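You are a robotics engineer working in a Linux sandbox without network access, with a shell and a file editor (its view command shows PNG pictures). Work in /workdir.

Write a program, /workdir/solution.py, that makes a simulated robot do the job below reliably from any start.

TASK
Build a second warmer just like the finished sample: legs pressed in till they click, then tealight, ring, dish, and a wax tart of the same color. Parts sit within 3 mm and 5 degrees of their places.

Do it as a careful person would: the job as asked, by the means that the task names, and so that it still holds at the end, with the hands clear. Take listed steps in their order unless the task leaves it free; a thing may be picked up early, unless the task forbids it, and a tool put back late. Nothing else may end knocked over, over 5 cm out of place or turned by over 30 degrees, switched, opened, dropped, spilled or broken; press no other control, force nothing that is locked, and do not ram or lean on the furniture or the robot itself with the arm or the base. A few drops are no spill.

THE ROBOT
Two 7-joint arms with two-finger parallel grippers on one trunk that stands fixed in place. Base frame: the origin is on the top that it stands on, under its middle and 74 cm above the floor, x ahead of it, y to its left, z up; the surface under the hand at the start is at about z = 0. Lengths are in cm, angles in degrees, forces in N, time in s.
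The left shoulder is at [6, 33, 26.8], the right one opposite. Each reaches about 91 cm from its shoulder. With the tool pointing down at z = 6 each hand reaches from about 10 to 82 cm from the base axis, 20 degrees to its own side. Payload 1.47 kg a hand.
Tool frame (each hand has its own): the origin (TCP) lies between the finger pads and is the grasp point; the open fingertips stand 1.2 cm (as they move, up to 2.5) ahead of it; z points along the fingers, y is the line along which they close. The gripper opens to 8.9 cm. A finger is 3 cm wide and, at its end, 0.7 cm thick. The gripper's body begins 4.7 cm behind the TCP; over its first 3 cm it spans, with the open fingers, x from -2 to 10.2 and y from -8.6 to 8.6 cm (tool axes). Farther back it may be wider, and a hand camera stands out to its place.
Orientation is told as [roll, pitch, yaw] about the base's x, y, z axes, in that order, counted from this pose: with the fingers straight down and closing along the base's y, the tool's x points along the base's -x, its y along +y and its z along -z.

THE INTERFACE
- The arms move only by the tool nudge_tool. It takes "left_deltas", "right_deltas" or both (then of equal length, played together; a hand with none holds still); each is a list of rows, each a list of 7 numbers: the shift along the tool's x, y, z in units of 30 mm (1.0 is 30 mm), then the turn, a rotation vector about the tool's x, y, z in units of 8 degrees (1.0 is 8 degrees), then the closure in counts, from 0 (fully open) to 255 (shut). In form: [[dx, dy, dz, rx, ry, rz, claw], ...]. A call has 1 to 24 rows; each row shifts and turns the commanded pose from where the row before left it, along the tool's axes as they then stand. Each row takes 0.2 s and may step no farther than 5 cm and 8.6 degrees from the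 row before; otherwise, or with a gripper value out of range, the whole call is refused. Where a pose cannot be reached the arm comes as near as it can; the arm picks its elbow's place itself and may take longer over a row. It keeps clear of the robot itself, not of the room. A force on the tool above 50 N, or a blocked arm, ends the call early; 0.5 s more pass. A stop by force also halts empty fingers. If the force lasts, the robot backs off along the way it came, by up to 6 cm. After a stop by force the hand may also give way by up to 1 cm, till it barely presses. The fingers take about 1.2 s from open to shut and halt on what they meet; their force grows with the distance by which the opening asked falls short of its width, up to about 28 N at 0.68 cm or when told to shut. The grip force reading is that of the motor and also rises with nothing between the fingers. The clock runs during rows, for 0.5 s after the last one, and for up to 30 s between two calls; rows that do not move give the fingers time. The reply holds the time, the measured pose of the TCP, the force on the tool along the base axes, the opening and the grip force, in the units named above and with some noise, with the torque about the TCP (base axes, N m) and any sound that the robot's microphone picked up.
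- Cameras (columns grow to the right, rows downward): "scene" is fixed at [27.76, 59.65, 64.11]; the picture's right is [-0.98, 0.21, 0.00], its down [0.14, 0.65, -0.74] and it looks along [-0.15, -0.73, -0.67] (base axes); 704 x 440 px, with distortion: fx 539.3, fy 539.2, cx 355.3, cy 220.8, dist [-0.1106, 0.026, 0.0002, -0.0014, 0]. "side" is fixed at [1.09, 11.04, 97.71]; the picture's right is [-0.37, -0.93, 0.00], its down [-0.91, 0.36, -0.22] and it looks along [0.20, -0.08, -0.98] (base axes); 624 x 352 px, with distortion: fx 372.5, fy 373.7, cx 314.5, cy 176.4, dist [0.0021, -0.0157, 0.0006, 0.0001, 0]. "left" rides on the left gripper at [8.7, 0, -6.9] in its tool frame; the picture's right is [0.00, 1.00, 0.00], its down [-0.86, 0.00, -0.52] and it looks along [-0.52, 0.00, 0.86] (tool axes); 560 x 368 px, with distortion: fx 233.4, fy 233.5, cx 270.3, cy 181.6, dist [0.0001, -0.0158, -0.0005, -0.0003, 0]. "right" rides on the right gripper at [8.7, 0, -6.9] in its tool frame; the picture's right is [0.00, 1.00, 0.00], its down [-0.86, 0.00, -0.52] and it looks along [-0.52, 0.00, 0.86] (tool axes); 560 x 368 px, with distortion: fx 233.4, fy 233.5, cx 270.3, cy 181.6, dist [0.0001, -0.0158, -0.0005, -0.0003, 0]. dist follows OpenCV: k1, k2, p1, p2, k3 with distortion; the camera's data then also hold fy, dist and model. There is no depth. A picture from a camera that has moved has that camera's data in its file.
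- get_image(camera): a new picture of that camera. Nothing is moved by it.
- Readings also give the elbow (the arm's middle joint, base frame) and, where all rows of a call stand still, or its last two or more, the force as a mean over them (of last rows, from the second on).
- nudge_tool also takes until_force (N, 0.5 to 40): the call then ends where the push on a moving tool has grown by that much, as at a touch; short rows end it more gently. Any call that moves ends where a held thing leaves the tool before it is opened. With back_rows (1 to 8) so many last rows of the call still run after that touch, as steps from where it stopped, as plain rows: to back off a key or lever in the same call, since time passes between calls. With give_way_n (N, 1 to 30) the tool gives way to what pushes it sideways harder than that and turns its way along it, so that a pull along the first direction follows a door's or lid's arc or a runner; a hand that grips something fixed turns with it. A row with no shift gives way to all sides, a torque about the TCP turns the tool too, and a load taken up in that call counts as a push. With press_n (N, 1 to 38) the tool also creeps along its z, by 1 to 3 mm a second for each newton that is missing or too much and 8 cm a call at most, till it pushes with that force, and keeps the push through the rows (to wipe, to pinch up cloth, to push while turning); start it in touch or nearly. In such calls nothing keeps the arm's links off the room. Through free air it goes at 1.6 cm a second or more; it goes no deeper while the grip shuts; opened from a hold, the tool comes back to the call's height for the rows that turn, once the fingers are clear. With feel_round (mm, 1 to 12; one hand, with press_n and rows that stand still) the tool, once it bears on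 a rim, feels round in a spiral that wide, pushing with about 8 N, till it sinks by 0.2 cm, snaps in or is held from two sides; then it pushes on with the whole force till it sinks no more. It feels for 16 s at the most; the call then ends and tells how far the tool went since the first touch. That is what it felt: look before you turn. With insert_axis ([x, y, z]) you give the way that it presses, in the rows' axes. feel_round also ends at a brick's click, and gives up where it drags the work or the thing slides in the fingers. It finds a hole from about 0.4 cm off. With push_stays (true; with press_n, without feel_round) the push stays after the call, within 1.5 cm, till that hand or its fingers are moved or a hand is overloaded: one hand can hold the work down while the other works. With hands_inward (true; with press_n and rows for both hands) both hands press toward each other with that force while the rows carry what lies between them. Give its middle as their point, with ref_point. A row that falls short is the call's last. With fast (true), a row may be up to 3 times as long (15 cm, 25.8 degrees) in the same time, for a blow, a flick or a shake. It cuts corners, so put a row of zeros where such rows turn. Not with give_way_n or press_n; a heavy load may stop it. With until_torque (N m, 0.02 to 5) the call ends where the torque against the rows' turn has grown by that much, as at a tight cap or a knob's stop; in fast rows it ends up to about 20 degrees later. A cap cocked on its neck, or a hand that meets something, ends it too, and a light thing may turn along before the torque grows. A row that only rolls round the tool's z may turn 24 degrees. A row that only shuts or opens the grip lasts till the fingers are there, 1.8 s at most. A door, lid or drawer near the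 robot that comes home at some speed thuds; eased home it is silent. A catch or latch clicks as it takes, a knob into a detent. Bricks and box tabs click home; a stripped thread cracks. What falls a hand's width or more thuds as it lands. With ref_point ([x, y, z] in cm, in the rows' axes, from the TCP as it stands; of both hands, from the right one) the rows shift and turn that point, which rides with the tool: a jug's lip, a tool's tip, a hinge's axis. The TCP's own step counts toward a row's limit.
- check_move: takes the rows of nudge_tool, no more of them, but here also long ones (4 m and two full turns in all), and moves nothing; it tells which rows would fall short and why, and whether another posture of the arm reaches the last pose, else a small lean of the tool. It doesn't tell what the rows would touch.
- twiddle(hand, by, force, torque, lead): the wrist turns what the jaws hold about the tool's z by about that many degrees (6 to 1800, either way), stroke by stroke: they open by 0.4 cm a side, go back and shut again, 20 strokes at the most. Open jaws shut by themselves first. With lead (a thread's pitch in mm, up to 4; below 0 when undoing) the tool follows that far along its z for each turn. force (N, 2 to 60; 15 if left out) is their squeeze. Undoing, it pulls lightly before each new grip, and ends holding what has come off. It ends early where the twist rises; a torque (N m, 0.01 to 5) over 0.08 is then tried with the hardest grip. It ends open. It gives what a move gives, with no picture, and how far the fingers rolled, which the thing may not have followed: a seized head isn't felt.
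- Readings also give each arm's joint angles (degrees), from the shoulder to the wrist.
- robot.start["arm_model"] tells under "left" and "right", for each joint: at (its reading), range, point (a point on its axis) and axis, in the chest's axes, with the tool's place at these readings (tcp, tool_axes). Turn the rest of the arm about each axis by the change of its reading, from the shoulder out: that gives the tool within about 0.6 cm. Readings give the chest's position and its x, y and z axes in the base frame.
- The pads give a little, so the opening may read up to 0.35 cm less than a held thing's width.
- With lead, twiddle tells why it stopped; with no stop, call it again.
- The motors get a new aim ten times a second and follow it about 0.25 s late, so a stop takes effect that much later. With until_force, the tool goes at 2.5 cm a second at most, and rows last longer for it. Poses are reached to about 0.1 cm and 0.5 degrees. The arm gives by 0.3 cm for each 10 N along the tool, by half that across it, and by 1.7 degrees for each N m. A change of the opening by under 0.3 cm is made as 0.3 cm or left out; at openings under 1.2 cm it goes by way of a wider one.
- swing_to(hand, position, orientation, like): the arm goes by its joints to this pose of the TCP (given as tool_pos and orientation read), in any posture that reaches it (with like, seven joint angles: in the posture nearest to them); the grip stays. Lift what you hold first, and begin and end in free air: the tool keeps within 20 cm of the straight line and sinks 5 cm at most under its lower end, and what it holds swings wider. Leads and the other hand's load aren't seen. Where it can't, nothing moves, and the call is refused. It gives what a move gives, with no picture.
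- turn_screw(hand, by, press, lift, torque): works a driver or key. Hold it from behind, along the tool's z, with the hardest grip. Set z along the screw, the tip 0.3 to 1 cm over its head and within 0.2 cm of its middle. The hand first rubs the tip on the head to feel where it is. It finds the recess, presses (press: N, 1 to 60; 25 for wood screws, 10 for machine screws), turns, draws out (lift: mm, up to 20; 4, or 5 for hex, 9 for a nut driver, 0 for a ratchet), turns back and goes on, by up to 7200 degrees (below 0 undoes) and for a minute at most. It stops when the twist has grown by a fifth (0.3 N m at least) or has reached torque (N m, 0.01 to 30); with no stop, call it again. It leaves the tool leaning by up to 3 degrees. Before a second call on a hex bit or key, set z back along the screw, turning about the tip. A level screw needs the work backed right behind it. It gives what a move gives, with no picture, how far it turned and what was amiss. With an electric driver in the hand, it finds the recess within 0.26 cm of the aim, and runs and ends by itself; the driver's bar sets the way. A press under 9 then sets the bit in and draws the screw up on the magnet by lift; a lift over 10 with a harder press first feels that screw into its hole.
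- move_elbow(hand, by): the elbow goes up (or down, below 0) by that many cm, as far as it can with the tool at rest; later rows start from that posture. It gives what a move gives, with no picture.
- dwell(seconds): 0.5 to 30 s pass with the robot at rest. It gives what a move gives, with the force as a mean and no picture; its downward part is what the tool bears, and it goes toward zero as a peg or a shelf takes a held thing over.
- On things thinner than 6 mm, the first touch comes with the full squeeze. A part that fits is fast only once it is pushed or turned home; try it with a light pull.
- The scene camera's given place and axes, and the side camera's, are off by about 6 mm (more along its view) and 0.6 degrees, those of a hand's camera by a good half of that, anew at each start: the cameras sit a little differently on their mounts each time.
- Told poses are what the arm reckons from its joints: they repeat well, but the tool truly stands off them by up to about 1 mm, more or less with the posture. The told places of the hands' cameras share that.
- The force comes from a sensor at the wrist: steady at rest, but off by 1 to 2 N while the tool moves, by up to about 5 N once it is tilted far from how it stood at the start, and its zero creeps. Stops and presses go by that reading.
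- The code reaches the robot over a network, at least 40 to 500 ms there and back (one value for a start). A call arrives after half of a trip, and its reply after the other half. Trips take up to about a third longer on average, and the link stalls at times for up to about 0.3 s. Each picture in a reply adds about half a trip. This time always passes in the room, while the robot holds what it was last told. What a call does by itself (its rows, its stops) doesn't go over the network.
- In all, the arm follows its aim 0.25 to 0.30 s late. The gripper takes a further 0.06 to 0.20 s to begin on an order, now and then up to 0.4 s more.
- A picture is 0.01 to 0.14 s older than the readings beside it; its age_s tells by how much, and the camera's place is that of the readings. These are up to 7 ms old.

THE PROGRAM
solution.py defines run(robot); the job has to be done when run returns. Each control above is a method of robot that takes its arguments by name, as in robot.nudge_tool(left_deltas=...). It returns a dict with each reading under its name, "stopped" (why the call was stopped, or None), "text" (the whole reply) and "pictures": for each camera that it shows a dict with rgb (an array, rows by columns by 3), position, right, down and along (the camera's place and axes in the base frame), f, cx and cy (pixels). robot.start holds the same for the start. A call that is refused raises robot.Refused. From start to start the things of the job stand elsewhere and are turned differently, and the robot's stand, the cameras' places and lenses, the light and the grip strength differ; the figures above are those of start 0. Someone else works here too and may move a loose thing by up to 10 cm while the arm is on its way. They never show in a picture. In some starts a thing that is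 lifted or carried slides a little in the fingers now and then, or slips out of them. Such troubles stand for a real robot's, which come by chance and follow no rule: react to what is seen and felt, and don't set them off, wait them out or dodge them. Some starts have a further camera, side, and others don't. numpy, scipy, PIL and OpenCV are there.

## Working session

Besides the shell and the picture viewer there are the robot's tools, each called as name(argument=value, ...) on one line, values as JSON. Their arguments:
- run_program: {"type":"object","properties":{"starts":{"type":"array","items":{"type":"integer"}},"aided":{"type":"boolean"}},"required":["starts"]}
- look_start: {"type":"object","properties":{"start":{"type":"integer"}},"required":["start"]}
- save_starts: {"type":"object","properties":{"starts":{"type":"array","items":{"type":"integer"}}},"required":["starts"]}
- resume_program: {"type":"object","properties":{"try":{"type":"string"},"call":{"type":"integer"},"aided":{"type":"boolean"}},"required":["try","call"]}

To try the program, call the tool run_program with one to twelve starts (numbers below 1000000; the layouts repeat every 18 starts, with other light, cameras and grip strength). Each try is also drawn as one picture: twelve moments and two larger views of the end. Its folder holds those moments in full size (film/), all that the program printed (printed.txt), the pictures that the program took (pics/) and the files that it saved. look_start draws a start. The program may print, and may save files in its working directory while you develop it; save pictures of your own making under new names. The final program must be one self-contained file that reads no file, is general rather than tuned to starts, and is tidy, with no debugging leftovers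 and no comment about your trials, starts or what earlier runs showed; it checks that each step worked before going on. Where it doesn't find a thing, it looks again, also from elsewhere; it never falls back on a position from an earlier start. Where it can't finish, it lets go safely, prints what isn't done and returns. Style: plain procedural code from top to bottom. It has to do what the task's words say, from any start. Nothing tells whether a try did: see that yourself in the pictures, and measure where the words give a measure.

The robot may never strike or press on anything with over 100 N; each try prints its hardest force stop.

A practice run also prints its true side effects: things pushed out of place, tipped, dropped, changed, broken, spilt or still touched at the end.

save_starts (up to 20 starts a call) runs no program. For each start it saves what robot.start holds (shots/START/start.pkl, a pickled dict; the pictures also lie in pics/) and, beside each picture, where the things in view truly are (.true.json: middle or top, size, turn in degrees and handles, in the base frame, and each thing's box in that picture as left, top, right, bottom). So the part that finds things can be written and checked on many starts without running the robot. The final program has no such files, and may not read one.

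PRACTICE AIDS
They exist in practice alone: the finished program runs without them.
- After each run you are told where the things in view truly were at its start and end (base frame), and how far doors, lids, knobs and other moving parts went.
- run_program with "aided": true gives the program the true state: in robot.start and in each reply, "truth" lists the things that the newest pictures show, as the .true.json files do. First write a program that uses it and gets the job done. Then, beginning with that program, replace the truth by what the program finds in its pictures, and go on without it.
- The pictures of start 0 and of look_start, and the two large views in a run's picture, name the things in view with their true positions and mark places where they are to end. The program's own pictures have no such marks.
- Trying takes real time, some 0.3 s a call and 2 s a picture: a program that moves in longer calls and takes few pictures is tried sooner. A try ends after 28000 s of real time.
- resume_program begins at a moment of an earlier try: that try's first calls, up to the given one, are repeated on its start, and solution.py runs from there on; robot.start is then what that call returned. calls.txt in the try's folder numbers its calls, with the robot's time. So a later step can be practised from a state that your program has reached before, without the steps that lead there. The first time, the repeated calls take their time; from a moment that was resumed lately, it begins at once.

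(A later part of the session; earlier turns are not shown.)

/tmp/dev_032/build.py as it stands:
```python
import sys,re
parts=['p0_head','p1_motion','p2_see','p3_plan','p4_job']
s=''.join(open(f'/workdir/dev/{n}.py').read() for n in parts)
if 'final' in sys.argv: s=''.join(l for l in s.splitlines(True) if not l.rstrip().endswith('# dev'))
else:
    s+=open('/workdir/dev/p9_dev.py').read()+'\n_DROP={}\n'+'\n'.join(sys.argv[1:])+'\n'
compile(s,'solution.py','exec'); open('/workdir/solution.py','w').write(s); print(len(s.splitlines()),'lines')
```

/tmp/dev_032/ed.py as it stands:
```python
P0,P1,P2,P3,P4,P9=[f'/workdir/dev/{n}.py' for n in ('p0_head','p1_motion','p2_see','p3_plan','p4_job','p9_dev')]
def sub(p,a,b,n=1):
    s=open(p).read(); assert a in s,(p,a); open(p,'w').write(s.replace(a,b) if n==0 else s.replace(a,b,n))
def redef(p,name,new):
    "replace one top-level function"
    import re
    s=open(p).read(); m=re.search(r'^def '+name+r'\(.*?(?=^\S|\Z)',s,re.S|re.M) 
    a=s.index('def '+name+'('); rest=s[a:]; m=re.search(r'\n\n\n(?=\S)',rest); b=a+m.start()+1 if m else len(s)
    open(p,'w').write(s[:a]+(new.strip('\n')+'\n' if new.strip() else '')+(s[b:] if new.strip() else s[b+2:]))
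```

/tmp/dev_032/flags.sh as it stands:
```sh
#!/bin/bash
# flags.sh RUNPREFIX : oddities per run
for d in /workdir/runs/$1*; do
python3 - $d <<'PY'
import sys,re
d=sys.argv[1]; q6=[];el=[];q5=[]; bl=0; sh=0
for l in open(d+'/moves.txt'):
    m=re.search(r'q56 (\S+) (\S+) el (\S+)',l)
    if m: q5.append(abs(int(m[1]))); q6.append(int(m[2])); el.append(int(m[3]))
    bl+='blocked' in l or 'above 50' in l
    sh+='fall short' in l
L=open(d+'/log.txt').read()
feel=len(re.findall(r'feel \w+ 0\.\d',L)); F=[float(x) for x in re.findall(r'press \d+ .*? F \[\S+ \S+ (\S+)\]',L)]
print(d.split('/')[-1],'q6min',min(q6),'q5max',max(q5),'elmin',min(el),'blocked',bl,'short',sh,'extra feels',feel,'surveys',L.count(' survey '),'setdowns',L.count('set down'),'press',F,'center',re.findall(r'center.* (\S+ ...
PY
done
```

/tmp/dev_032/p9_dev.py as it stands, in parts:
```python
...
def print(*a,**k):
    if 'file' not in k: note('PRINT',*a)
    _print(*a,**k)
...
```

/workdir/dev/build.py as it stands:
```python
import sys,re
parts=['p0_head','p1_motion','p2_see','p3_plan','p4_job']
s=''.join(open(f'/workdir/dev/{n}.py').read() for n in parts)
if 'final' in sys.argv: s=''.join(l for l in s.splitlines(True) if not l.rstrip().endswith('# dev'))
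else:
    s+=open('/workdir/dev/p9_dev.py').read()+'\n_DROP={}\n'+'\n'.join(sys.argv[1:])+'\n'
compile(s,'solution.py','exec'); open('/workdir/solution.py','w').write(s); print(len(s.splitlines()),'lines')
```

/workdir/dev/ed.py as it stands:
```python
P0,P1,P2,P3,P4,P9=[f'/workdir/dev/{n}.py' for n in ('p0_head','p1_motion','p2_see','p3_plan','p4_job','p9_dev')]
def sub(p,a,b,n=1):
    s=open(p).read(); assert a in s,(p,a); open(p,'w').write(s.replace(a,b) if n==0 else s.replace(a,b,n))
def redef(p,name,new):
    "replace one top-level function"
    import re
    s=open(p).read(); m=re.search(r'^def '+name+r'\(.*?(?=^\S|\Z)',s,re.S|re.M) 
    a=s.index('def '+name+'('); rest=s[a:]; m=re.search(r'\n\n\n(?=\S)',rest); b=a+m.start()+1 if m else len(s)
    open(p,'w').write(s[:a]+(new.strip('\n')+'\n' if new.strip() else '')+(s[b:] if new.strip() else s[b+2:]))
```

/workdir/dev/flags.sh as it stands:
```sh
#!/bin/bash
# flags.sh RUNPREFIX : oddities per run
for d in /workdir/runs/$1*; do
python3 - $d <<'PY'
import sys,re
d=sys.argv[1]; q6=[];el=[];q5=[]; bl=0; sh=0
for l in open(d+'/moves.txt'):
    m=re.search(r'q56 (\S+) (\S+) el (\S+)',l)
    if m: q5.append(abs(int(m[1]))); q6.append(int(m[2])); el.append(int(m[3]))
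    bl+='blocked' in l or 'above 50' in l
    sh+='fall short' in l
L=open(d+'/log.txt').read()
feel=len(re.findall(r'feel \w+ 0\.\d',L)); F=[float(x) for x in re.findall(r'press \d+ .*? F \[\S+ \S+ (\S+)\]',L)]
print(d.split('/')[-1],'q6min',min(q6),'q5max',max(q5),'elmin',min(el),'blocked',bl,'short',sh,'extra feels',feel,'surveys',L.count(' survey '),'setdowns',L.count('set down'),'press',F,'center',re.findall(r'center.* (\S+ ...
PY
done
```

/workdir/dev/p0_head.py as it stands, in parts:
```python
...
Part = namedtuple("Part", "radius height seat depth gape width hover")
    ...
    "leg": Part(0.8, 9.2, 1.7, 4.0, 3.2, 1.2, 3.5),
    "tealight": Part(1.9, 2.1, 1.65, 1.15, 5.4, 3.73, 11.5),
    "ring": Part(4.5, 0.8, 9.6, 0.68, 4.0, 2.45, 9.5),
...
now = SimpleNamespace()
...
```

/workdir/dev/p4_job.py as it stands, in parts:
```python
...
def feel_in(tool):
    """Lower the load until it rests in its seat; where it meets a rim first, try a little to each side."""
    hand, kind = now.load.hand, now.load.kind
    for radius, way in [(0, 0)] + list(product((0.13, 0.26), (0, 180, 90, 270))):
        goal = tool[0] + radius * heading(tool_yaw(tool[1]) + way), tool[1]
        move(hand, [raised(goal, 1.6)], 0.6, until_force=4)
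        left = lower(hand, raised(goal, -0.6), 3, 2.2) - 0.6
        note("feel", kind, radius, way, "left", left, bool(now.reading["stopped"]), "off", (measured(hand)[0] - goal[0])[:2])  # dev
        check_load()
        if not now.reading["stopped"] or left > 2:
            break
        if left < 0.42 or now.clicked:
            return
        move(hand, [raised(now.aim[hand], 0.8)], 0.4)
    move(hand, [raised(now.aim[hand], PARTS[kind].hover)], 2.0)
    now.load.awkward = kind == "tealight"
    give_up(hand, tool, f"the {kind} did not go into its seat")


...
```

run_program(starts=[126,127,128,129,130,131,132,133])

```text
start 126: the program ran to its end; ended at 806 s after 447 calls; force stops 0; side effects: none; picture: runs/036_start126/film.png
truly, at the start (base frame, cm): warmer base middle [24.7, -0.1, 1.2], turned -92.0 degrees; tall tealight middle [10.3, 1.0, 1.1], turned -114.0 degrees; warmer ring middle [31.0, -15.9, 0.4], turned 140.0 degrees; warmer dish middle [19.8, -37.2, 1.3], turned -32.0 degrees; pink wax tart middle [18.0, 19.6, 0.9], turned -168.0 degrees; brass leg middle [42.2, 18.3, 5.9], turned -115.0 degrees; brass leg middle [40.2, 13.8, 5.9], turned -115.0 degrees; brass leg middle [38.1, 9.3, 5.9], turned -115.0 degrees; leg block middle [40.2, 13.8, 1.0], turned -115.0 degrees; sample warmer middle [40.0, -2.0, 7.7], turned -90.0 degrees; green wax tart middle [29.0, -27.0, 0.9], turned -90.0 degrees; ring rest middle [21.5, -17.0, 0.5], turned -90.0 degrees; teal party t-shirt middle [71.4, 33.0, 0.2], its own corners (two of the hem, then the upper outer ends) [[94.5, 49.7, 0.2], [94.5, 16.4, 0.2], [59.9, 7.8, 0.3], [59.9, 58.2, 0.3]], the middle of its top edge [51.1, 33.0, 0.2], 100% lying open; leaflet middle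 [50.6, -40.0, 13.3], turned 90.0 degrees; carousel turntable middle [68.0, -12.0, 10.3], turned 90.0 degrees
truly, at the end (base frame, cm): warmer base middle [24.8, 0.0, 1.2], turned -92.0 degrees; tall tealight middle [24.8, 0.0, 2.7], turned -117.0 degrees; warmer ring middle [24.8, 0.1, 10.0], turned -92.0 degrees; warmer dish middle [24.9, 0.1, 10.1], turned 163.0 degrees; pink wax tart middle [24.9, 0.1, 10.2], turned 172.0 degrees; brass leg middle [23.1, 3.2, 6.3], turned -135.0 degrees; brass leg middle [28.4, -0.1, 6.3], turned 3.0 degrees; brass leg middle [22.8, -3.0, 6.3], turned -146.0 degrees
Setback: the tealight did not go into its seat.
Setback: the fingers did not get round the dish.
Setback: the fingers did not get round the dish.
The warmer is built.

start 127: the program ran to its end; ended at 532 s after 382 calls; force stops 0; side effects: none; picture: runs/036_start127/film.png
truly, at the start (base frame, cm): warmer base middle [18.3, 2.1, 1.2], turned -124.0 degrees; tall tealight middle [32.1, 29.4, 1.1], turned -25.0 degrees; warmer ring middle [18.7, -15.7, 1.4], turned 92.0 degrees; warmer dish middle [21.6, -31.1, 1.3], turned -26.0 degrees; pink wax tart middle [11.8, 22.4, 0.9], turned 76.0 degrees; brass leg middle [40.3, 18.3, 5.9], turned -115.0 degrees; brass leg middle [38.2, 13.8, 5.9], turned -115.0 degrees; brass leg middle [36.0, 9.3, 5.9], turned -115.0 degrees; sample warmer middle [45.0, -2.0, 7.7], turned -90.0 degrees; leg block middle [38.2, 13.8, 1.0], turned -115.0 degrees; ring rest middle [21.3, -16.6, 0.5], turned -90.0 degrees; green wax tart middle [34.0, -27.0, 0.9], turned -90.0 degrees; carousel turntable middle [73.0, -12.0, 10.3], turned 90.0 degrees; leaflet middle [55.6, -40.0, 13.3], turned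 90.0 degrees
truly, at the end (base frame, cm): warmer base middle [18.3, 2.1, 1.2], turned -124.0 degrees; tall tealight middle [18.4, 2.1, 2.7], turned -60.0 degrees; warmer ring middle [18.3, 2.2, 10.0], turned 116.0 degrees; warmer dish middle [18.4, 2.3, 10.1], turned 42.0 degrees; pink wax tart middle [18.4, 2.3, 10.2], turned 163.0 degrees; brass leg middle [15.1, 0.5, 6.3], turned -93.0 degrees; brass leg middle [21.3, 0.1, 6.3], turned -29.0 degrees; brass leg middle [18.5, 5.7, 6.3], turned -96.0 degrees
Setback: the leg slipped out of the fingers.
The warmer is built.

start 128: the program ran to its end; ended at 462 s after 346 calls; force stops 0; side effects: none; picture: runs/036_start128/film.png
truly, at the start (base frame, cm): warmer base middle [16.4, 3.3, 1.2], turned -58.0 degrees; tall tealight middle [22.6, 36.2, 1.1], turned 14.0 degrees; warmer ring middle [37.1, -13.1, 0.4], turned -82.0 degrees; warmer dish middle [8.4, -15.3, 1.3], turned 156.0 degrees; pink wax tart middle [29.3, 20.9, 0.9], turned -52.0 degrees; brass leg middle [40.9, 23.6, 5.9], turned -87.0 degrees; brass leg middle [41.1, 18.6, 5.9], turned -87.0 degrees; brass leg middle [41.4, 13.6, 5.9], turned -87.0 degrees; sample warmer middle [45.0, 3.0, 7.7], turned -90.0 degrees; leg block middle [41.1, 18.6, 1.0], turned -87.0 degrees; green wax tart middle [34.0, -22.0, 0.9], turned -90.0 degrees; ring rest middle [26.5, -12.0, 0.5], turned -90.0 degrees; carousel turntable middle [73.0, -7.0, 10.3], turned 90.0 degrees; leaflet middle [55.6, -35.0, 13.3], turned 90.0 degrees; teal party t-shirt middle [76.4, 38.0, 0.2], its own corners (two of the hem, then the upper outer ends) [[99.5, 54.7, 0.2], [99.5, 21.4, 0.2], [64.9, 12.8, 0.3], [64.9, 63.2, 0.3]], the middle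 of its top edge [56.1, 38.0, 0.2], 100% lying open
truly, at the end (base frame, cm): warmer base middle [16.3, 3.3, 1.2], turned -58.0 degrees; tall tealight middle [16.3, 3.3, 2.7], turned -72.0 degrees; warmer ring middle [16.4, 3.3, 10.0], turned -58.0 degrees; warmer dish middle [16.3, 3.4, 10.1], turned 113.0 degrees; pink wax tart middle [16.4, 3.4, 10.2], turned -32.0 degrees; brass leg middle [16.4, -0.3, 6.3], turned -85.0 degrees; brass leg middle [13.1, 5.0, 6.3], turned -85.0 degrees; brass leg middle [19.4, 5.2, 6.3], turned -115.0 degrees
The warmer is built.

start 129: the program ran to its end; ended at 479 s after 320 calls; force stops 0; side effects: none; picture: runs/036_start129/film.png
truly, at the start (base frame, cm): warmer base middle [27.5, -9.9, 1.2], turned -90.0 degrees; tall tealight middle [12.2, -13.5, 1.1], turned 13.0 degrees; warmer ring middle [35.2, -26.4, 1.4], turned -135.0 degrees; warmer dish middle [6.5, -22.6, 1.3], turned -130.0 degrees; pink wax tart middle [20.5, 1.0, 0.9], turned -171.0 degrees; brass leg middle [37.5, 15.5, 5.9], turned -98.0 degrees; brass leg middle [36.8, 10.6, 5.9], turned -98.0 degrees; brass leg middle [36.1, 5.6, 5.9], turned -98.0 degrees; ring rest middle [30.6, -26.0, 0.5], turned -108.0 degrees; green wax tart middle [34.0, -37.0, 0.9], turned -90.0 degrees; sample warmer middle [45.0, -12.0, 7.7], turned -90.0 degrees; leg block middle [36.8, 10.6, 1.0], turned -98.0 degrees; leaflet middle [55.6, -50.0, 13.3], turned 90.0 degrees
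truly, at the end (base frame, cm): warmer base middle [27.5, -10.0, 1.2], turned -89.0 degrees; tall tealight middle [27.4, -9.9, 2.7], turned 60.0 degrees; warmer ring middle [27.4, -9.9, 10.0], turned -90.0 degrees; warmer dish middle [27.4, -9.8, 10.1], turned 49.0 degrees; pink wax tart middle [27.4, -9.9, 10.2], turned -107.0 degrees; brass leg middle [25.6, -6.9, 6.3], turned -38.0 degrees; brass leg middle [31.1, -9.9, 6.3], turned -126.0 degrees; brass leg middle [25.7, -13.1, 6.3], turned -115.0 degrees
The warmer is built.

start 130: the program ran to its end; ended at 640 s after 371 calls; force stops 0; side effects: none; picture: runs/036_start130/film.png
truly, at the start (base frame, cm): warmer base middle [45.2, -37.7, 1.2], turned -5.0 degrees; tall tealight middle [22.0, -43.9, 1.1], turned -139.0 degrees; warmer ring middle [41.5, -55.6, 0.4], turned 140.0 degrees; warmer dish middle [53.6, -70.3, 1.3], turned 140.0 degrees; pink wax tart middle [39.1, -6.9, 0.9], turned 101.0 degrees; brass leg middle [24.3, -20.1, 5.9], turned -41.0 degrees; brass leg middle [28.1, -23.3, 5.9], turned -41.0 degrees; brass leg middle [31.9, -26.6, 5.9], turned -41.0 degrees; sample warmer middle [58.0, -22.6, 7.7], turned -45.0 degrees; leg block middle [28.1, -23.3, 1.0], turned -41.0 degrees; teal party t-shirt middle [55.4, 24.3, 0.2], its own corners (two of the hem, then the upper outer ends) [[60.0, 52.5, 0.2], [83.6, 28.9, 0.2], [65.1, -1.7, 0.3], [29.4, 34.0, 0.3]], the middle of its top edge [41.1, 10.0, 0.2], 100% lying open; carousel turntable middle [84.9, -9.9, 10.3], turned 135.0 degrees
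truly, at the end (base frame, cm): warmer base middle [45.2, -37.6, 1.2], turned -5.0 degrees; tall tealight middle [45.3, -37.7, 2.7], turned -116.0 degrees; warmer ring middle [45.2, -37.6, 10.0], turned 115.0 degrees; warmer dish middle [45.2, -37.7, 10.1], turned 135.0 degrees; pink wax tart middle [45.2, -37.7, 10.2], turned 70.0 degrees; brass leg middle [45.5, -34.1, 6.3], turned -17.0 degrees; brass leg middle [42.0, -39.2, 6.3], turned -31.0 degrees; brass leg middle [48.2, -39.7, 6.3], turned -46.0 degrees
Setback: the fingers did not close on the tealight.
The warmer is built.

start 131: the program ran to its end; ended at 480 s after 354 calls; force stops 0; side effects: none; picture: runs/036_start131/film.png
truly, at the start (base frame, cm): warmer base middle [34.3, -32.7, 1.2], turned -53.0 degrees; tall tealight middle [15.3, -0.1, 1.1], turned 92.0 degrees; warmer ring middle [54.3, -61.9, 0.4], turned 153.0 degrees; warmer dish middle [41.7, -49.6, 1.3], turned 112.0 degrees; pink wax tart middle [17.8, -26.1, 0.9], turned 37.0 degrees; brass leg middle [22.9, -4.8, 5.9], turned -36.0 degrees; brass leg middle [26.9, -7.8, 5.9], turned -36.0 degrees; brass leg middle [31.0, -10.7, 5.9], turned -36.0 degrees; sample warmer middle [50.9, -15.6, 7.7], turned -45.0 degrees; leg block middle [26.9, -7.8, 1.0], turned -36.0 degrees; ring rest middle [48.4, -39.3, 0.5], turned -45.0 degrees; green wax tart middle [60.8, -41.0, 0.9], turned -45.0 degrees; carousel turntable middle [77.8, -2.8, 10.3], turned 135.0 degrees; teal party t-shirt middle [48.3, 31.4, 0.2], its own corners (two of the hem, then the upper outer ends) [[53.0, 59.5, 0.2], [76.5, 36.0, 0.2], [58.1, 5.4, 0.3], [22.4, 41.1, 0.3]], the middle of its top edge [34.0, 17.0, 0.2], 100%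 lying open
truly, at the end (base frame, cm): warmer base middle [34.3, -32.7, 1.2], turned -53.0 degrees; tall tealight middle [34.2, -32.7, 2.7], turned 48.0 degrees; warmer ring middle [34.3, -32.7, 10.0], turned 66.0 degrees; warmer dish middle [34.4, -32.8, 10.1], turned 178.0 degrees; pink wax tart middle [34.3, -32.8, 10.2], turned 62.0 degrees; brass leg middle [31.0, -31.3, 6.3], turned -124.0 degrees; brass leg middle [34.7, -36.3, 6.3], turned -15.0 degrees; brass leg middle [37.2, -30.6, 6.3], turned -39.0 degrees
Setback: the leg slipped out of the fingers.
Setback: the tart slipped out of the fingers.
The warmer is built.

start 132: the program ran to its end; ended at 493 s after 332 calls; force stops 0; side effects: none; picture: runs/036_start132/film.png
truly, at the start (base frame, cm): warmer base middle [16.9, -6.2, 1.2], turned 153.0 degrees; tall tealight middle [12.7, 17.7, 1.1], turned 4.0 degrees; warmer ring middle [27.9, -23.1, 1.4], turned 174.0 degrees; warmer dish middle [31.5, -46.9, 1.3], turned 176.0 degrees; pink wax tart middle [19.8, 20.6, 0.9], turned 132.0 degrees; brass leg middle [31.5, 14.1, 5.9], turned -59.0 degrees; brass leg middle [34.0, 9.8, 5.9], turned -59.0 degrees; brass leg middle [36.6, 5.5, 5.9], turned -59.0 degrees; sample warmer middle [45.0, -7.0, 7.7], turned -90.0 degrees; leg block middle [34.0, 9.8, 1.0], turned -59.0 degrees; ring rest middle [23.3, -24.2, 0.5], turned -86.0 degrees; green wax tart middle [34.0, -32.0, 0.9], turned -90.0 degrees
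truly, at the end (base frame, cm): warmer base middle [16.9, -6.2, 1.2], turned 154.0 degrees; tall tealight middle [16.9, -6.2, 2.7], turned 92.0 degrees; warmer ring middle [16.9, -6.2, 10.0], turned -86.0 degrees; warmer dish middle [16.9, -6.3, 10.1], turned -15.0 degrees; pink wax tart middle [16.9, -6.3, 10.2], turned 121.0 degrees; brass leg middle [14.9, -3.3, 6.3], turned 5.0 degrees; brass leg middle [20.5, -6.0, 6.3], turned -101.0 degrees; brass leg middle [15.3, -9.5, 6.3], turned -40.0 degrees
The warmer is built.

start 133: the program ran to its end; ended at 688 s after 377 calls; force stops 0; side effects: none; picture: runs/036_start133/film.png
truly, at the start (base frame, cm): warmer base middle [30.2, -13.8, 1.2], turned -88.0 degrees; tall tealight middle [9.3, 9.0, 1.1], turned -33.0 degrees; warmer ring middle [35.5, -32.8, 1.4], turned 84.0 degrees; warmer dish middle [25.9, -47.6, 1.3], turned -96.0 degrees; pink wax tart middle [41.3, -6.2, 0.9], turned -91.0 degrees; brass leg middle [31.1, 10.6, 5.9], turned -94.0 degrees; brass leg middle [30.8, 5.6, 5.9], turned -94.0 degrees; brass leg middle [30.4, 0.6, 5.9], turned -94.0 degrees; sample warmer middle [45.0, -17.0, 7.7], turned -90.0 degrees; ring rest middle [31.6, -31.0, 0.5], turned -106.0 degrees; green wax tart middle [34.0, -42.0, 0.9], turned -90.0 degrees; leaflet middle [55.6, -55.0, 13.3], turned 90.0 degrees; leg block middle [30.8, 5.6, 1.0], turned -94.0 degrees; carousel turntable middle [73.0, -27.0, 10.3], turned 90.0 degrees
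truly, at the end (base frame, cm): warmer base middle [30.2, -13.8, 1.2], turned -88.0 degrees; tall tealight middle [30.2, -13.7, 2.7], turned -84.0 degrees; warmer ring middle [30.2, -13.8, 10.0], turned 152.0 degrees; warmer dish middle [30.1, -13.7, 10.1], turned -66.0 degrees; pink wax tart middle [30.1, -13.7, 10.2], turned -162.0 degrees; brass leg middle [28.3, -10.7, 6.3], turned -110.0 degrees; brass leg middle [28.5, -16.9, 6.3], turned -92.0 degrees; brass leg middle [33.8, -13.7, 6.3], turned -5.0 degrees
Setback: the right arm fell short of its goal.
The warmer is built.
```

```bash
cd /workdir; dev/flags.sh 036; awk '/recognize tealight/{p=1} /recognize tart/{p=0} p' runs/036_start126/log.txt | cut -c1-130; echo; grep -B4 -A6 "fell short" runs/036_start133/log.txt | cut -c1-130; grep -E "seated|center" runs/036_start127/log.txt
```

```text
036_start126 q6min 24 q5max 74 elmin 35 blocked 0 short 17 extra feels 14 surveys 1 setdowns 1 press [17.9, 18.4, 15.0] center ['0.03']
036_start127 q6min 27 q5max 53 elmin 37 blocked 0 short 30 extra feels 0 surveys 1 setdowns 1 press [20.5, 20.4, 14.8] center ['0.02']
036_start128 q6min 22 q5max 59 elmin 36 blocked 0 short 7 extra feels 3 surveys 1 setdowns 1 press [12.6, 19.3, 15.0] center ['0.04']
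036_start129 q6min 22 q5max 65 elmin 36 blocked 0 short 2 extra feels 0 surveys 1 setdowns 0 press [19.6, 11.4, 16.2] center ['0.04']
036_start130 q6min 25 q5max 80 elmin 33 blocked 0 short 2 extra feels 0 surveys 1 setdowns 1 press [18.0, 17.0, 14.6] center ['0.04']
036_start131 q6min 25 q5max 80 elmin 38 blocked 0 short 1 extra feels 0 surveys 1 setdowns 0 press [15.2, 15.0, 18.6] center ['0.02']
036_start132 q6min 30 q5max 84 elmin 31 blocked 0 short 0 extra feels 2 surveys 1 setdowns 0 press [18.0, 21.3, 16.2] center ['0.17', '0.11']
036_start133 q6min 29 q5max 72 elmin 35 blocked 0 short 2 extra feels 5 surveys 1 setdowns 0 press [22.5, 20.1, 19.2, 26.1] center ['0.12']
341 #26 recognize tealight 0.82 [10.40 1.00 0.00] 
347 #26 grip tealight right cost 2.18 yaw -195.00 lean 0.00 crowd 0.00 at [0.40 -0.00 3.42] True 
348 #27 pregrasp tealight 0.84 [10.35 1.00 0.00] 
366 #28 load tealight 0.57 [-0.01 -0.00 -0.09] in tool [-0.43 0.05 3.50] [24.72 -0.04 13.11] 
366 #28 work 0.96 [24.80 -0.07 0.02] 116.93 
377 #28 feel tealight 0 0 left 0.46 True off [-0.11 0.05] 
382 #28 feel tealight 0.13 0 left 1.26 True off [0.07 -0.02] 
388 #28 feel tealight 0.13 180 left 0.46 True off [-0.01 0.01] 
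393 #28 feel tealight 0.13 90 left 1.09 True off [-0.05 0.02] 
398 #28 feel tealight 0.13 270 left 1.24 True off [0.04 -0.03] 
404 #28 feel tealight 0.26 0 left 1.25 True off [-0.02 0.06] 
410 #28 feel tealight 0.26 180 left 0.85 True off [-0.03 -0.04] 
414 #28 feel tealight 0.26 90 left 1.25 True off [0.01 0.04] 
419 #28 feel tealight 0.26 270 left 1.23 True off [-0.00 -0.00] 
423 #28 PRINT Setback: the tealight did not go into its seat. 
430 #29 load tealight 0.65 [0.00 -0.01 -0.37] in tool [-0.44 0.05 3.87] [30.03 11.97 11.11] 
440 #29 set down tealight left 0.35 [30.00 12.00 0.00] 
449 #30 recognize tealight 0.80 [30.07 11.86 0.00] 
470 #30 grip tealight left cost 6.27 yaw -195.00 lean 0.00 crowd 0.15 at [0.40 -0.00 3.42] True 
472 #31 pregrasp tealight 0.84 [30.03 12.02 0.00] 
490 #32 load tealight 0.66 [0.03 0.03 0.15] in tool [-0.39 -0.03 3.26] [24.86 -0.07 13.29] 
490 #32 work 0.94 [24.81 0.10 -0.02] 117.29 
500 #32 feel tealight 0 0 left 1.06 True off [0.03 -0.05] 
504 #32 feel tealight 0.13 0 left 1.46 True off [-0.03 -0.05] 
510 #32 feel tealight 0.13 180 left 0.95 True off [0.02 0.09] 
516 #32 feel tealight 0.13 90 left 0.71 True off [-0.03 -0.09] 
521 #32 feel tealight 0.13 270 left 0.87 True off [0.01 -0.03] 
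527 #32 feel tealight 0.26 0 left 1.29 True off [-0.14 -0.09] 
534 #32 feel tealight 0.26 180 left 0.42 True off [0.13 0.09] 
545 #33 work 0.88 [24.84 0.15 0.01] 117.47 
545 #33 seated tealight 0.87 [0.03 -0.08 -0.01] 1.37 [24.87 0.08 1.65] 
553 #34 recognize ring 0.92 [31.07 -15.78 0.02] 
562 #34 grip ring left cost 1.76 yaw -9.82 lean 0.32 crowd 0.27 at [2.81 1.63 2.65] True 
563 #35 pregrasp ring 0.83 [31.06 -15.75 -0.02] 
581 #36 load ring 0.88 [0.08 0.10 0.01] in tool [-0.05 3.15 2.72] [24.96 0.28 19.15] 
581 #36 work 0.87 [24.82 0.15 -0.04] 117.50 
591 #36 feel ring 0 0 left 0.02 True off [0.01 -0.01] 
600 #37 work 0.74 [24.81 0.17 -0.05] 117.34 
600 #37 seated ring 0.82 [0.02 -0.00 0.04] 0.15 [24.83 0.17 9.59] 
608 #38 recognize dish 0.90 [19.87 -37.08 0.00] 
615 #38 grip dish left cost 3.62 yaw 60.00 lean 15.00 crowd 0.48 at [0.04 0.00 3.69] True 
617 #39 pregrasp dish 0.84 [19.83 -37.09 0.00] 
622 #39 PRINT Setback: the fingers did not get round the dish. 
630 #40 recognize dish 0.87 [19.84 -37.11 0.00] 
650 #40 grip dish left cost 7.33 yaw -135.00 lean 15.00 crowd 0.09 at [-0.04 -0.00 3.69] True 
652 #41 pregrasp dish 0.77 [19.90 -37.06 0.00] 
658 #41 PRINT Setback: the fingers did not get round the dish. 
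668 #42 recognize dish 0.84 [19.87 -37.03 0.00] 
683 #42 grip dish left cost 13.45 yaw -135.00 lean 15.00 crowd 0.62 at [-0.04 -0.00 3.69] True 
684 #43 pregrasp dish 0.84 [19.89 -37.03 0.00] 
705 #44 load dish 0.59 [-0.00 0.05 0.11] in tool [0.90 0.02 3.52] [24.87 0.23 17.38] 
705 #44 work 0.85 [24.87 0.25 -0.08] 117.44 
714 #44 feel dish 0 0 left 0.31 True off [-0.01 -0.08] 
725 #45 work 0.86 [24.85 0.24 -0.05] 117.02 
725 #45 seated dish 0.97 [0.01 0.00 0.00] 0.04 [24.86 0.24 8.75] 

339 #25 press 10 [-0.05 -0.02 -0.70] F [-0.20 0.10 19.20] False 
354 #26 work 0.94 [30.15 -13.74 0.03] 1.95 
362 #26 pin 0.58 
376 #26 press 11 [0.05 -0.01 -0.52] F [0.40 -1.10 26.10] True 
390 #26 PRINT Setback: the right arm fell short of its goal. 
406 #27 recognize tealight 0.86 [9.29 9.07 0.00] 
428 #27 grip tealight left cost 5.48 yaw -240.00 lean 0.00 crowd 0.13 at [0.40 -0.00 3.42] True 
430 #28 pregrasp tealight 0.80 [9.18 8.90 0.00] 
447 #29 load tealight 0.91 [0.03 0.00 -0.13] in tool [-0.47 -0.01 3.63] [30.12 -13.76 13.14] 
447 #29 work 0.96 [30.14 -13.87 -0.01] 2.11 
458 #29 feel tealight 0 0 left 0.93 True off [-0.03 -0.06] 
337 #31 seated tealight 0.55 [0.06 0.07 -0.01] 0.94 [18.30 2.20 1.67] 
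380 #35 seated ring 0.82 [0.01 -0.01 0.02] 0.45 [18.26 2.08 9.52] 
427 #39 seated dish 0.91 [0.01 0.05 0.02] 0.55 [18.34 2.29 8.68] 
517 #46 seated tart 0.79 [-0.04 -0.10 0.00] 2.70 [18.33 2.15 9.16] 
520 #47 center 0.71 dish [0.11 0.12] tart [0.08 0.05] 0.02 
```

```bash
cd /workdir; for d in runs/02[78]* runs/03[0256]*; do python3 - $d <<'E'
import sys,re,os
d=sys.argv[1]
L=open(d+'/log.txt').read().splitlines(); out=[]
for i,l in enumerate(L):
    if 'feel tealight 0 0' in l:
        g=[x for x in L[:i] if 'grip tealight' in x][-1]; ld=[x for x in L[:i] if 'load tealight' in x][-1]
        seq=[]
        for x in L[i:]:
            m=re.search(r'feel tealight (\S+) (\S+) left (\S+)',x)
            if not m: break
            seq.append(f'{m[1][1:]}@{m[2]}:{m[3]}')
        print(d[5:].replace('_start',' '),g.split()[4][0],re.search(r'in tool (\[.*?\])',ld)[1],*seq)
E
done
```

```text
027 20 l [-0.50 -0.07 3.43] @0:0.95 .13@0:0.40
027 21 l [-0.38 0.12 3.42] @0:0.28
027 26 r [-0.45 -0.02 3.33] @0:0.02
027 29 r [-0.45 -0.05 3.44] @0:0.13
028 21 l [-0.48 0.13 3.43] @0:-0.14
028 23 r [-0.42 0.01 3.38] @0:-0.01
028 38 l [-0.46 0.14 3.55] @0:0.05
028 44 r [-0.45 0.03 3.45] @0:0.12
030 18 r [-0.48 0.03 3.43] @0:-0.09
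030 19 r [-0.45 -0.01 3.51] @0:0.40
030 22 r [-0.52 -0.07 3.47] @0:0.86 .13@0:-0.08
030 24 r [-0.46 -0.01 3.36] @0:0.01
030 25 l [-0.53 -0.09 3.43] @0:0.95 .13@0:0.72 .13@180:1.17 .13@90:1.04 .13@270:0.79 .26@0:0.44 .26@180:1.14 .26@90:1.00 .26@270:1.10
030 25 r [-0.46 -0.06 3.39] @0:-0.02
032 27 r [-0.46 0.01 3.46] @0:0.74 .13@0:0.43 .13@180:0.82 .13@90:0.77 .13@270:-0.10
032 30 r [-0.43 -0.06 3.53] @0:0.03
032 31 r [-0.46 -0.04 3.40] @0:0.32
035 117 r [-0.46 0.02 3.34] @0:0.15
035 120 r [-0.45 0.01 3.37] @0:0.01
035 123 l [-0.35 -0.03 3.56] @0:0.03
035 124 r [-0.41 -0.03 3.38] @0:-0.03
036 126 r [-0.43 0.05 3.50] @0:0.46 .13@0:1.26 .13@180:0.46 .13@90:1.09 .13@270:1.24 .26@0:1.25 .26@180:0.85 .26@90:1.25 .26@270:1.23
036 126 l [-0.39 -0.03 3.26] @0:1.06 .13@0:1.46 .13@180:0.95 .13@90:0.71 .13@270:0.87 .26@0:1.29 .26@180:0.42
036 127 r [-0.42 -0.03 3.46] @0:-0.06
036 128 r [-0.32 -0.02 3.27] @0:0.09
036 129 r [-0.50 0.07 3.45] @0:-0.07
036 130 r [-0.45 -0.03 3.44] @0:-0.07
036 131 r [-0.42 -0.02 3.40] @0:0.23
036 132 r [-0.39 0.01 3.44] @0:0.54 .13@0:0.56 .13@180:-0.05
036 133 l [-0.47 -0.01 3.63] @0:0.93 .13@0:0.52 .13@180:0.97 .13@90:0.63 .13@270:0.79 .26@0:0.05
```

```bash
cd /workdir; awk '$1>366 && $1<400' runs/036_start126/moves.txt | sed 's/stopped in row.*/STOP/' | cut -c1-150; awk '$1>617 && $1<624' runs/036_start126/moves.txt | cut -c1-190;  awk '$1>376 && $1<392' runs/036_start133/moves.txt | cut -c1-190; awk '$1>326 && $1<340' runs/036_start133/log.txt | cut -c1-140
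```

```text
366.1 right 1 {'until_force': 7} [24.49, 0.32, 16.61] [-0.2, 0.1, -62.6] F [0.1, -0.3, -0.6] w 3.68 q56 12 52 el 56  
368.0 right 1 {} [24.59, 0.2, 16.7] [-0.2, 0.1, -62.7] F [0.4, -0.2, -0.4] w 3.68 q56 12 53 el 56  
369.2 right 1 {} [24.51, 0.32, 15.51] [-0.2, 0.1, -62.6] F [0.5, -0.3, -0.5] w 3.68 q56 11 50 el 56  
373.6 right 15 {'until_force': 4} [24.5, 0.32, 6.82] [-0.2, 0.1, -62.6] F [0.7, -0.3, -0.2] w 3.68 q56 0 33 el 56  
377.4 right 23 {'until_force': 3} [24.48, 0.34, 5.62] [-0.2, 0.1, -62.7] F [0.4, -0.4, 0.6] w 3.68 q56 -4 31 el 56  STOP
378.8 right 2 {} [24.46, 0.35, 6.41] [-0.2, 0.1, -62.7] F [0.0, -0.5, -0.5] w 3.68 q56 -1 32 el 56  
379.9 right 1 {'until_force': 4} [24.69, 0.12, 6.71] [-0.2, 0.1, -62.6] F [-0.2, -0.5, -0.4] w 3.68 q56 0 33 el 56  
382.1 right 22 {'until_force': 3} [24.71, 0.16, 6.42] [-0.2, 0.1, -62.6] F [0.4, -0.5, 0.1] w 3.68 q56 -1 32 el 56  STOP
383.5 right 2 {} [24.66, 0.12, 7.22] [-0.2, 0.1, -62.6] F [0.1, -0.2, -0.4] w 3.68 q56 1 34 el 56  
384.7 right 1 {'until_force': 4} [24.53, 0.46, 6.79] [-0.2, 0.1, -63.1] F [0.5, -0.1, -0.2] w 3.68 q56 -1 33 el 56  
388.5 right 23 {'until_force': 3} [24.52, 0.42, 5.63] [-0.2, 0.1, -63.1] F [-0.1, 0.1, 0.3] w 3.68 q56 -4 31 el 56  STOP
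389.8 right 2 {} [24.5, 0.39, 6.45] [-0.2, 0.1, -63.2] F [0.2, -0.3, -0.3] w 3.68 q56 -1 32 el 56  
391.0 right 1 {'until_force': 4} [24.75, 0.37, 6.79] [-0.6, 0.4, -62.6] F [0.6, -0.4, -0.6] w 3.68 q56 0 33 el 56  
393.4 right 23 {'until_force': 3} [24.65, 0.37, 6.25] [-0.7, 0.4, -62.7] F [-0.4, -0.3, -0.3] w 3.68 q56 -1 32 el 56  STOP
394.9 right 2 {} [24.69, 0.38, 7.11] [-0.6, 0.4, -62.7] F [0.1, -0.5, -0.3] w 3.68 q56 1 34 el 56  
396.0 right 1 {'until_force': 4} [24.56, 0.16, 6.8] [-0.4, -0.3, -62.6] F [0.2, -0.2, 0.3] w 3.68 q56 -1 34 el 56  
398.4 right 23 {'until_force': 3} [24.51, 0.2, 6.4] [-0.4, -0.3, -62.7] F [-0.2, -0.1, 0.6] w 3.68 q56 -2 33 el 56  STOP
399.8 right 2 {} [24.54, 0.23, 7.2] [-0.4, -0.3, -62.6] F [0.6, -0.3, -0.8] w 3.68 q56 0 34 el 56  
617.1 left 1 {} [20.86, -35.42, 10.95] [0.1, 14.8, 60.2] F [0.0, 0.7, 0.1] w 7.36 q56 -26 53 el 41  
620.9 left 3 {'until_force': 6} [20.18, -36.6, 6.12] [0.1, 14.8, 60.2] F [0.1, 1.0, 0.0] w 7.36 q56 -28 50 el 39  
622.5 left 4 {'until_force': 5} [19.99, -36.83, 5.11] [0.1, 14.8, 60.2] F [0.1, 1.2, 0.1] w 7.36 q56 -28 49 el 38  
376.2 right 1 {} [33.81, -13.69, 12.06] [0.1, 0.0, -147.9] F [0.3, -1.1, 26.8] w 0.58 q56 28 48 el 55 snap 
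377.4 right 1 {} [33.76, -13.68, 12.08] [0.1, 0.0, -147.8] F [-0.3, -2.8, 2.1] w 0.58 q56 29 49 el 54  
379.3 right 1 {} [33.76, -13.65, 12.09] [0.1, 0.0, -147.8] F [0.5, -0.2, 0.6] w 3.2 q56 29 49 el 54  
380.9 right 3 {} [33.81, -13.65, 13.56] [0.1, 0.1, -147.8] F [-0.1, -0.1, 0.5] w 3.2 q56 29 52 el 54  
382.3 right 2 {} [33.74, -13.58, 21.14] [0.1, 0.2, -147.8] F [-0.2, 0.0, 0.2] w 3.2 q56 26 67 el 53  
382.3 check right route [10.9 14.4 11.9] -105.0 [21, 20, 16, 16, 12] right hand would fall short: row 4, 5 (row 4: the arm would meet the other arm; short by 2.1 cm and 3.0 degrees; no clear
382.3 check right route [12.2 13.8 11.9] -120.0 [21, 20, 16, 16, 12] every row is in reach
386.8 right 10 {} [12.28, 13.83, 15.8] [0.0, -15.2, -120.2] F [0.3, 0.1, 0.8] w 3.2 q56 33 80 el 50  
388.8 right 1 {'until_force': 7} [12.28, 13.86, 13.25] [-0.1, -15.0, -120.2] F [0.1, 0.3, 0.4] w 3.2 q56 35 77 el 50  
390.1 right 1 {'until_force': 7} [12.28, 13.86, 13.27] [-0.1, -15.0, -120.2] F [0.1, 0.3, 0.5] w 3.2 q56 35 77 el 50  
391.4 right 1 {} [12.27, 13.86, 13.26] [-0.1, -15.0, -120.2] F [0.1, 0.4, 0.5] w 4.0 q56 35 77 el 50  
327 #25 feel leg 0 0 left 0.12 True off [0.01 -0.02] 
339 #25 press 10 [-0.05 -0.02 -0.70] F [-0.20 0.10 19.20] False 
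```

```bash
cd /workdir; cat > /tmp/e.py <<'E'
import sys; sys.path.insert(0,'/workdir/dev')
from ed import *
sub(P0,'"tealight": Part(1.9, 2.1, 1.65, 1.15,','"tealight": Part(1.9, 2.1, 1.65, 1.0,')
sub(P4,'if left < 0.42 or now.clicked:','if left < (0.5 if kind == "tealight" else 0.42) or now.clicked:')
E
python3 /tmp/e.py; python3 dev/build.py; grep -A12 "tart slipped" runs/036_start131/log.txt | cut -c1-130;  grep -B3 "tart slipped" runs/036_start131/log.txt | cut -c1-130; grep -B2 "left the tool" runs/036_start131/moves.txt | cut -c1-130
```

```text
1758 lines
428 #41 PRINT Setback: the tart slipped out of the fingers. 
436 #42 recognize tart 0.81 [26.22 -21.36 0.00] 
440 #42 grip tart right cost 1.59 yaw -150.00 lean 0.00 crowd 0.25 at [0.00 0.00 3.31] True 
442 #43 pregrasp tart 0.77 [26.25 -21.32 0.00] 
454 #44 load tart 0.55 [-0.02 0.04 0.00] in tool [-0.05 -0.02 3.34] [34.21 -32.53 16.15] 
454 #44 work 0.74 [34.26 -32.67 -0.08] 37.43 
462 #44 feel tart 0 0 left -0.03 True off [0.07 -0.07] 
470 #45 work 0.84 [34.27 -32.68 -0.15] 37.73 
470 #45 seated tart 0.82 [-0.05 -0.04 0.01] 1.97 [34.22 -32.72 9.15] 
472 #46 work 0.81 [34.30 -32.70 -0.13] 38.11 
472 #46 center 0.85 dish [0.08 -0.04] tart [0.03 -0.04] 0.02 
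480 #46 PRINT The warmer is built. 
480 #46 cpu 22.58 
410 #40 recognize tart 0.74 [17.76 -26.01 0.00] 
415 #40 grip tart right cost 8.88 yaw -150.00 lean 30.00 crowd 0.00 at [0.65 -0.00 3.09] True 
416 #41 pregrasp tart 0.65 [17.71 -26.07 0.00] 
428 #41 PRINT Setback: the tart slipped out of the fingers. 
424.6 right 2 {} [18.27, -25.77, 6.14] [0.1, -30.3, -150.1] F [-0.3, 0.3, -0.9] w 2.96 q56 18 65 el 55  
424.6 check right route [ 30.  -19.3  10.1] -90.0 [12, 12, 10] every row is in reach
428.3 right 10 {} [29.25, -19.71, 12.29] [0.0, -30.6, -94.1] F [-0.2, 0.5, -0.1] w 0.0 q56 -8 65 el 56 thud stopped in row 10 (rig
```

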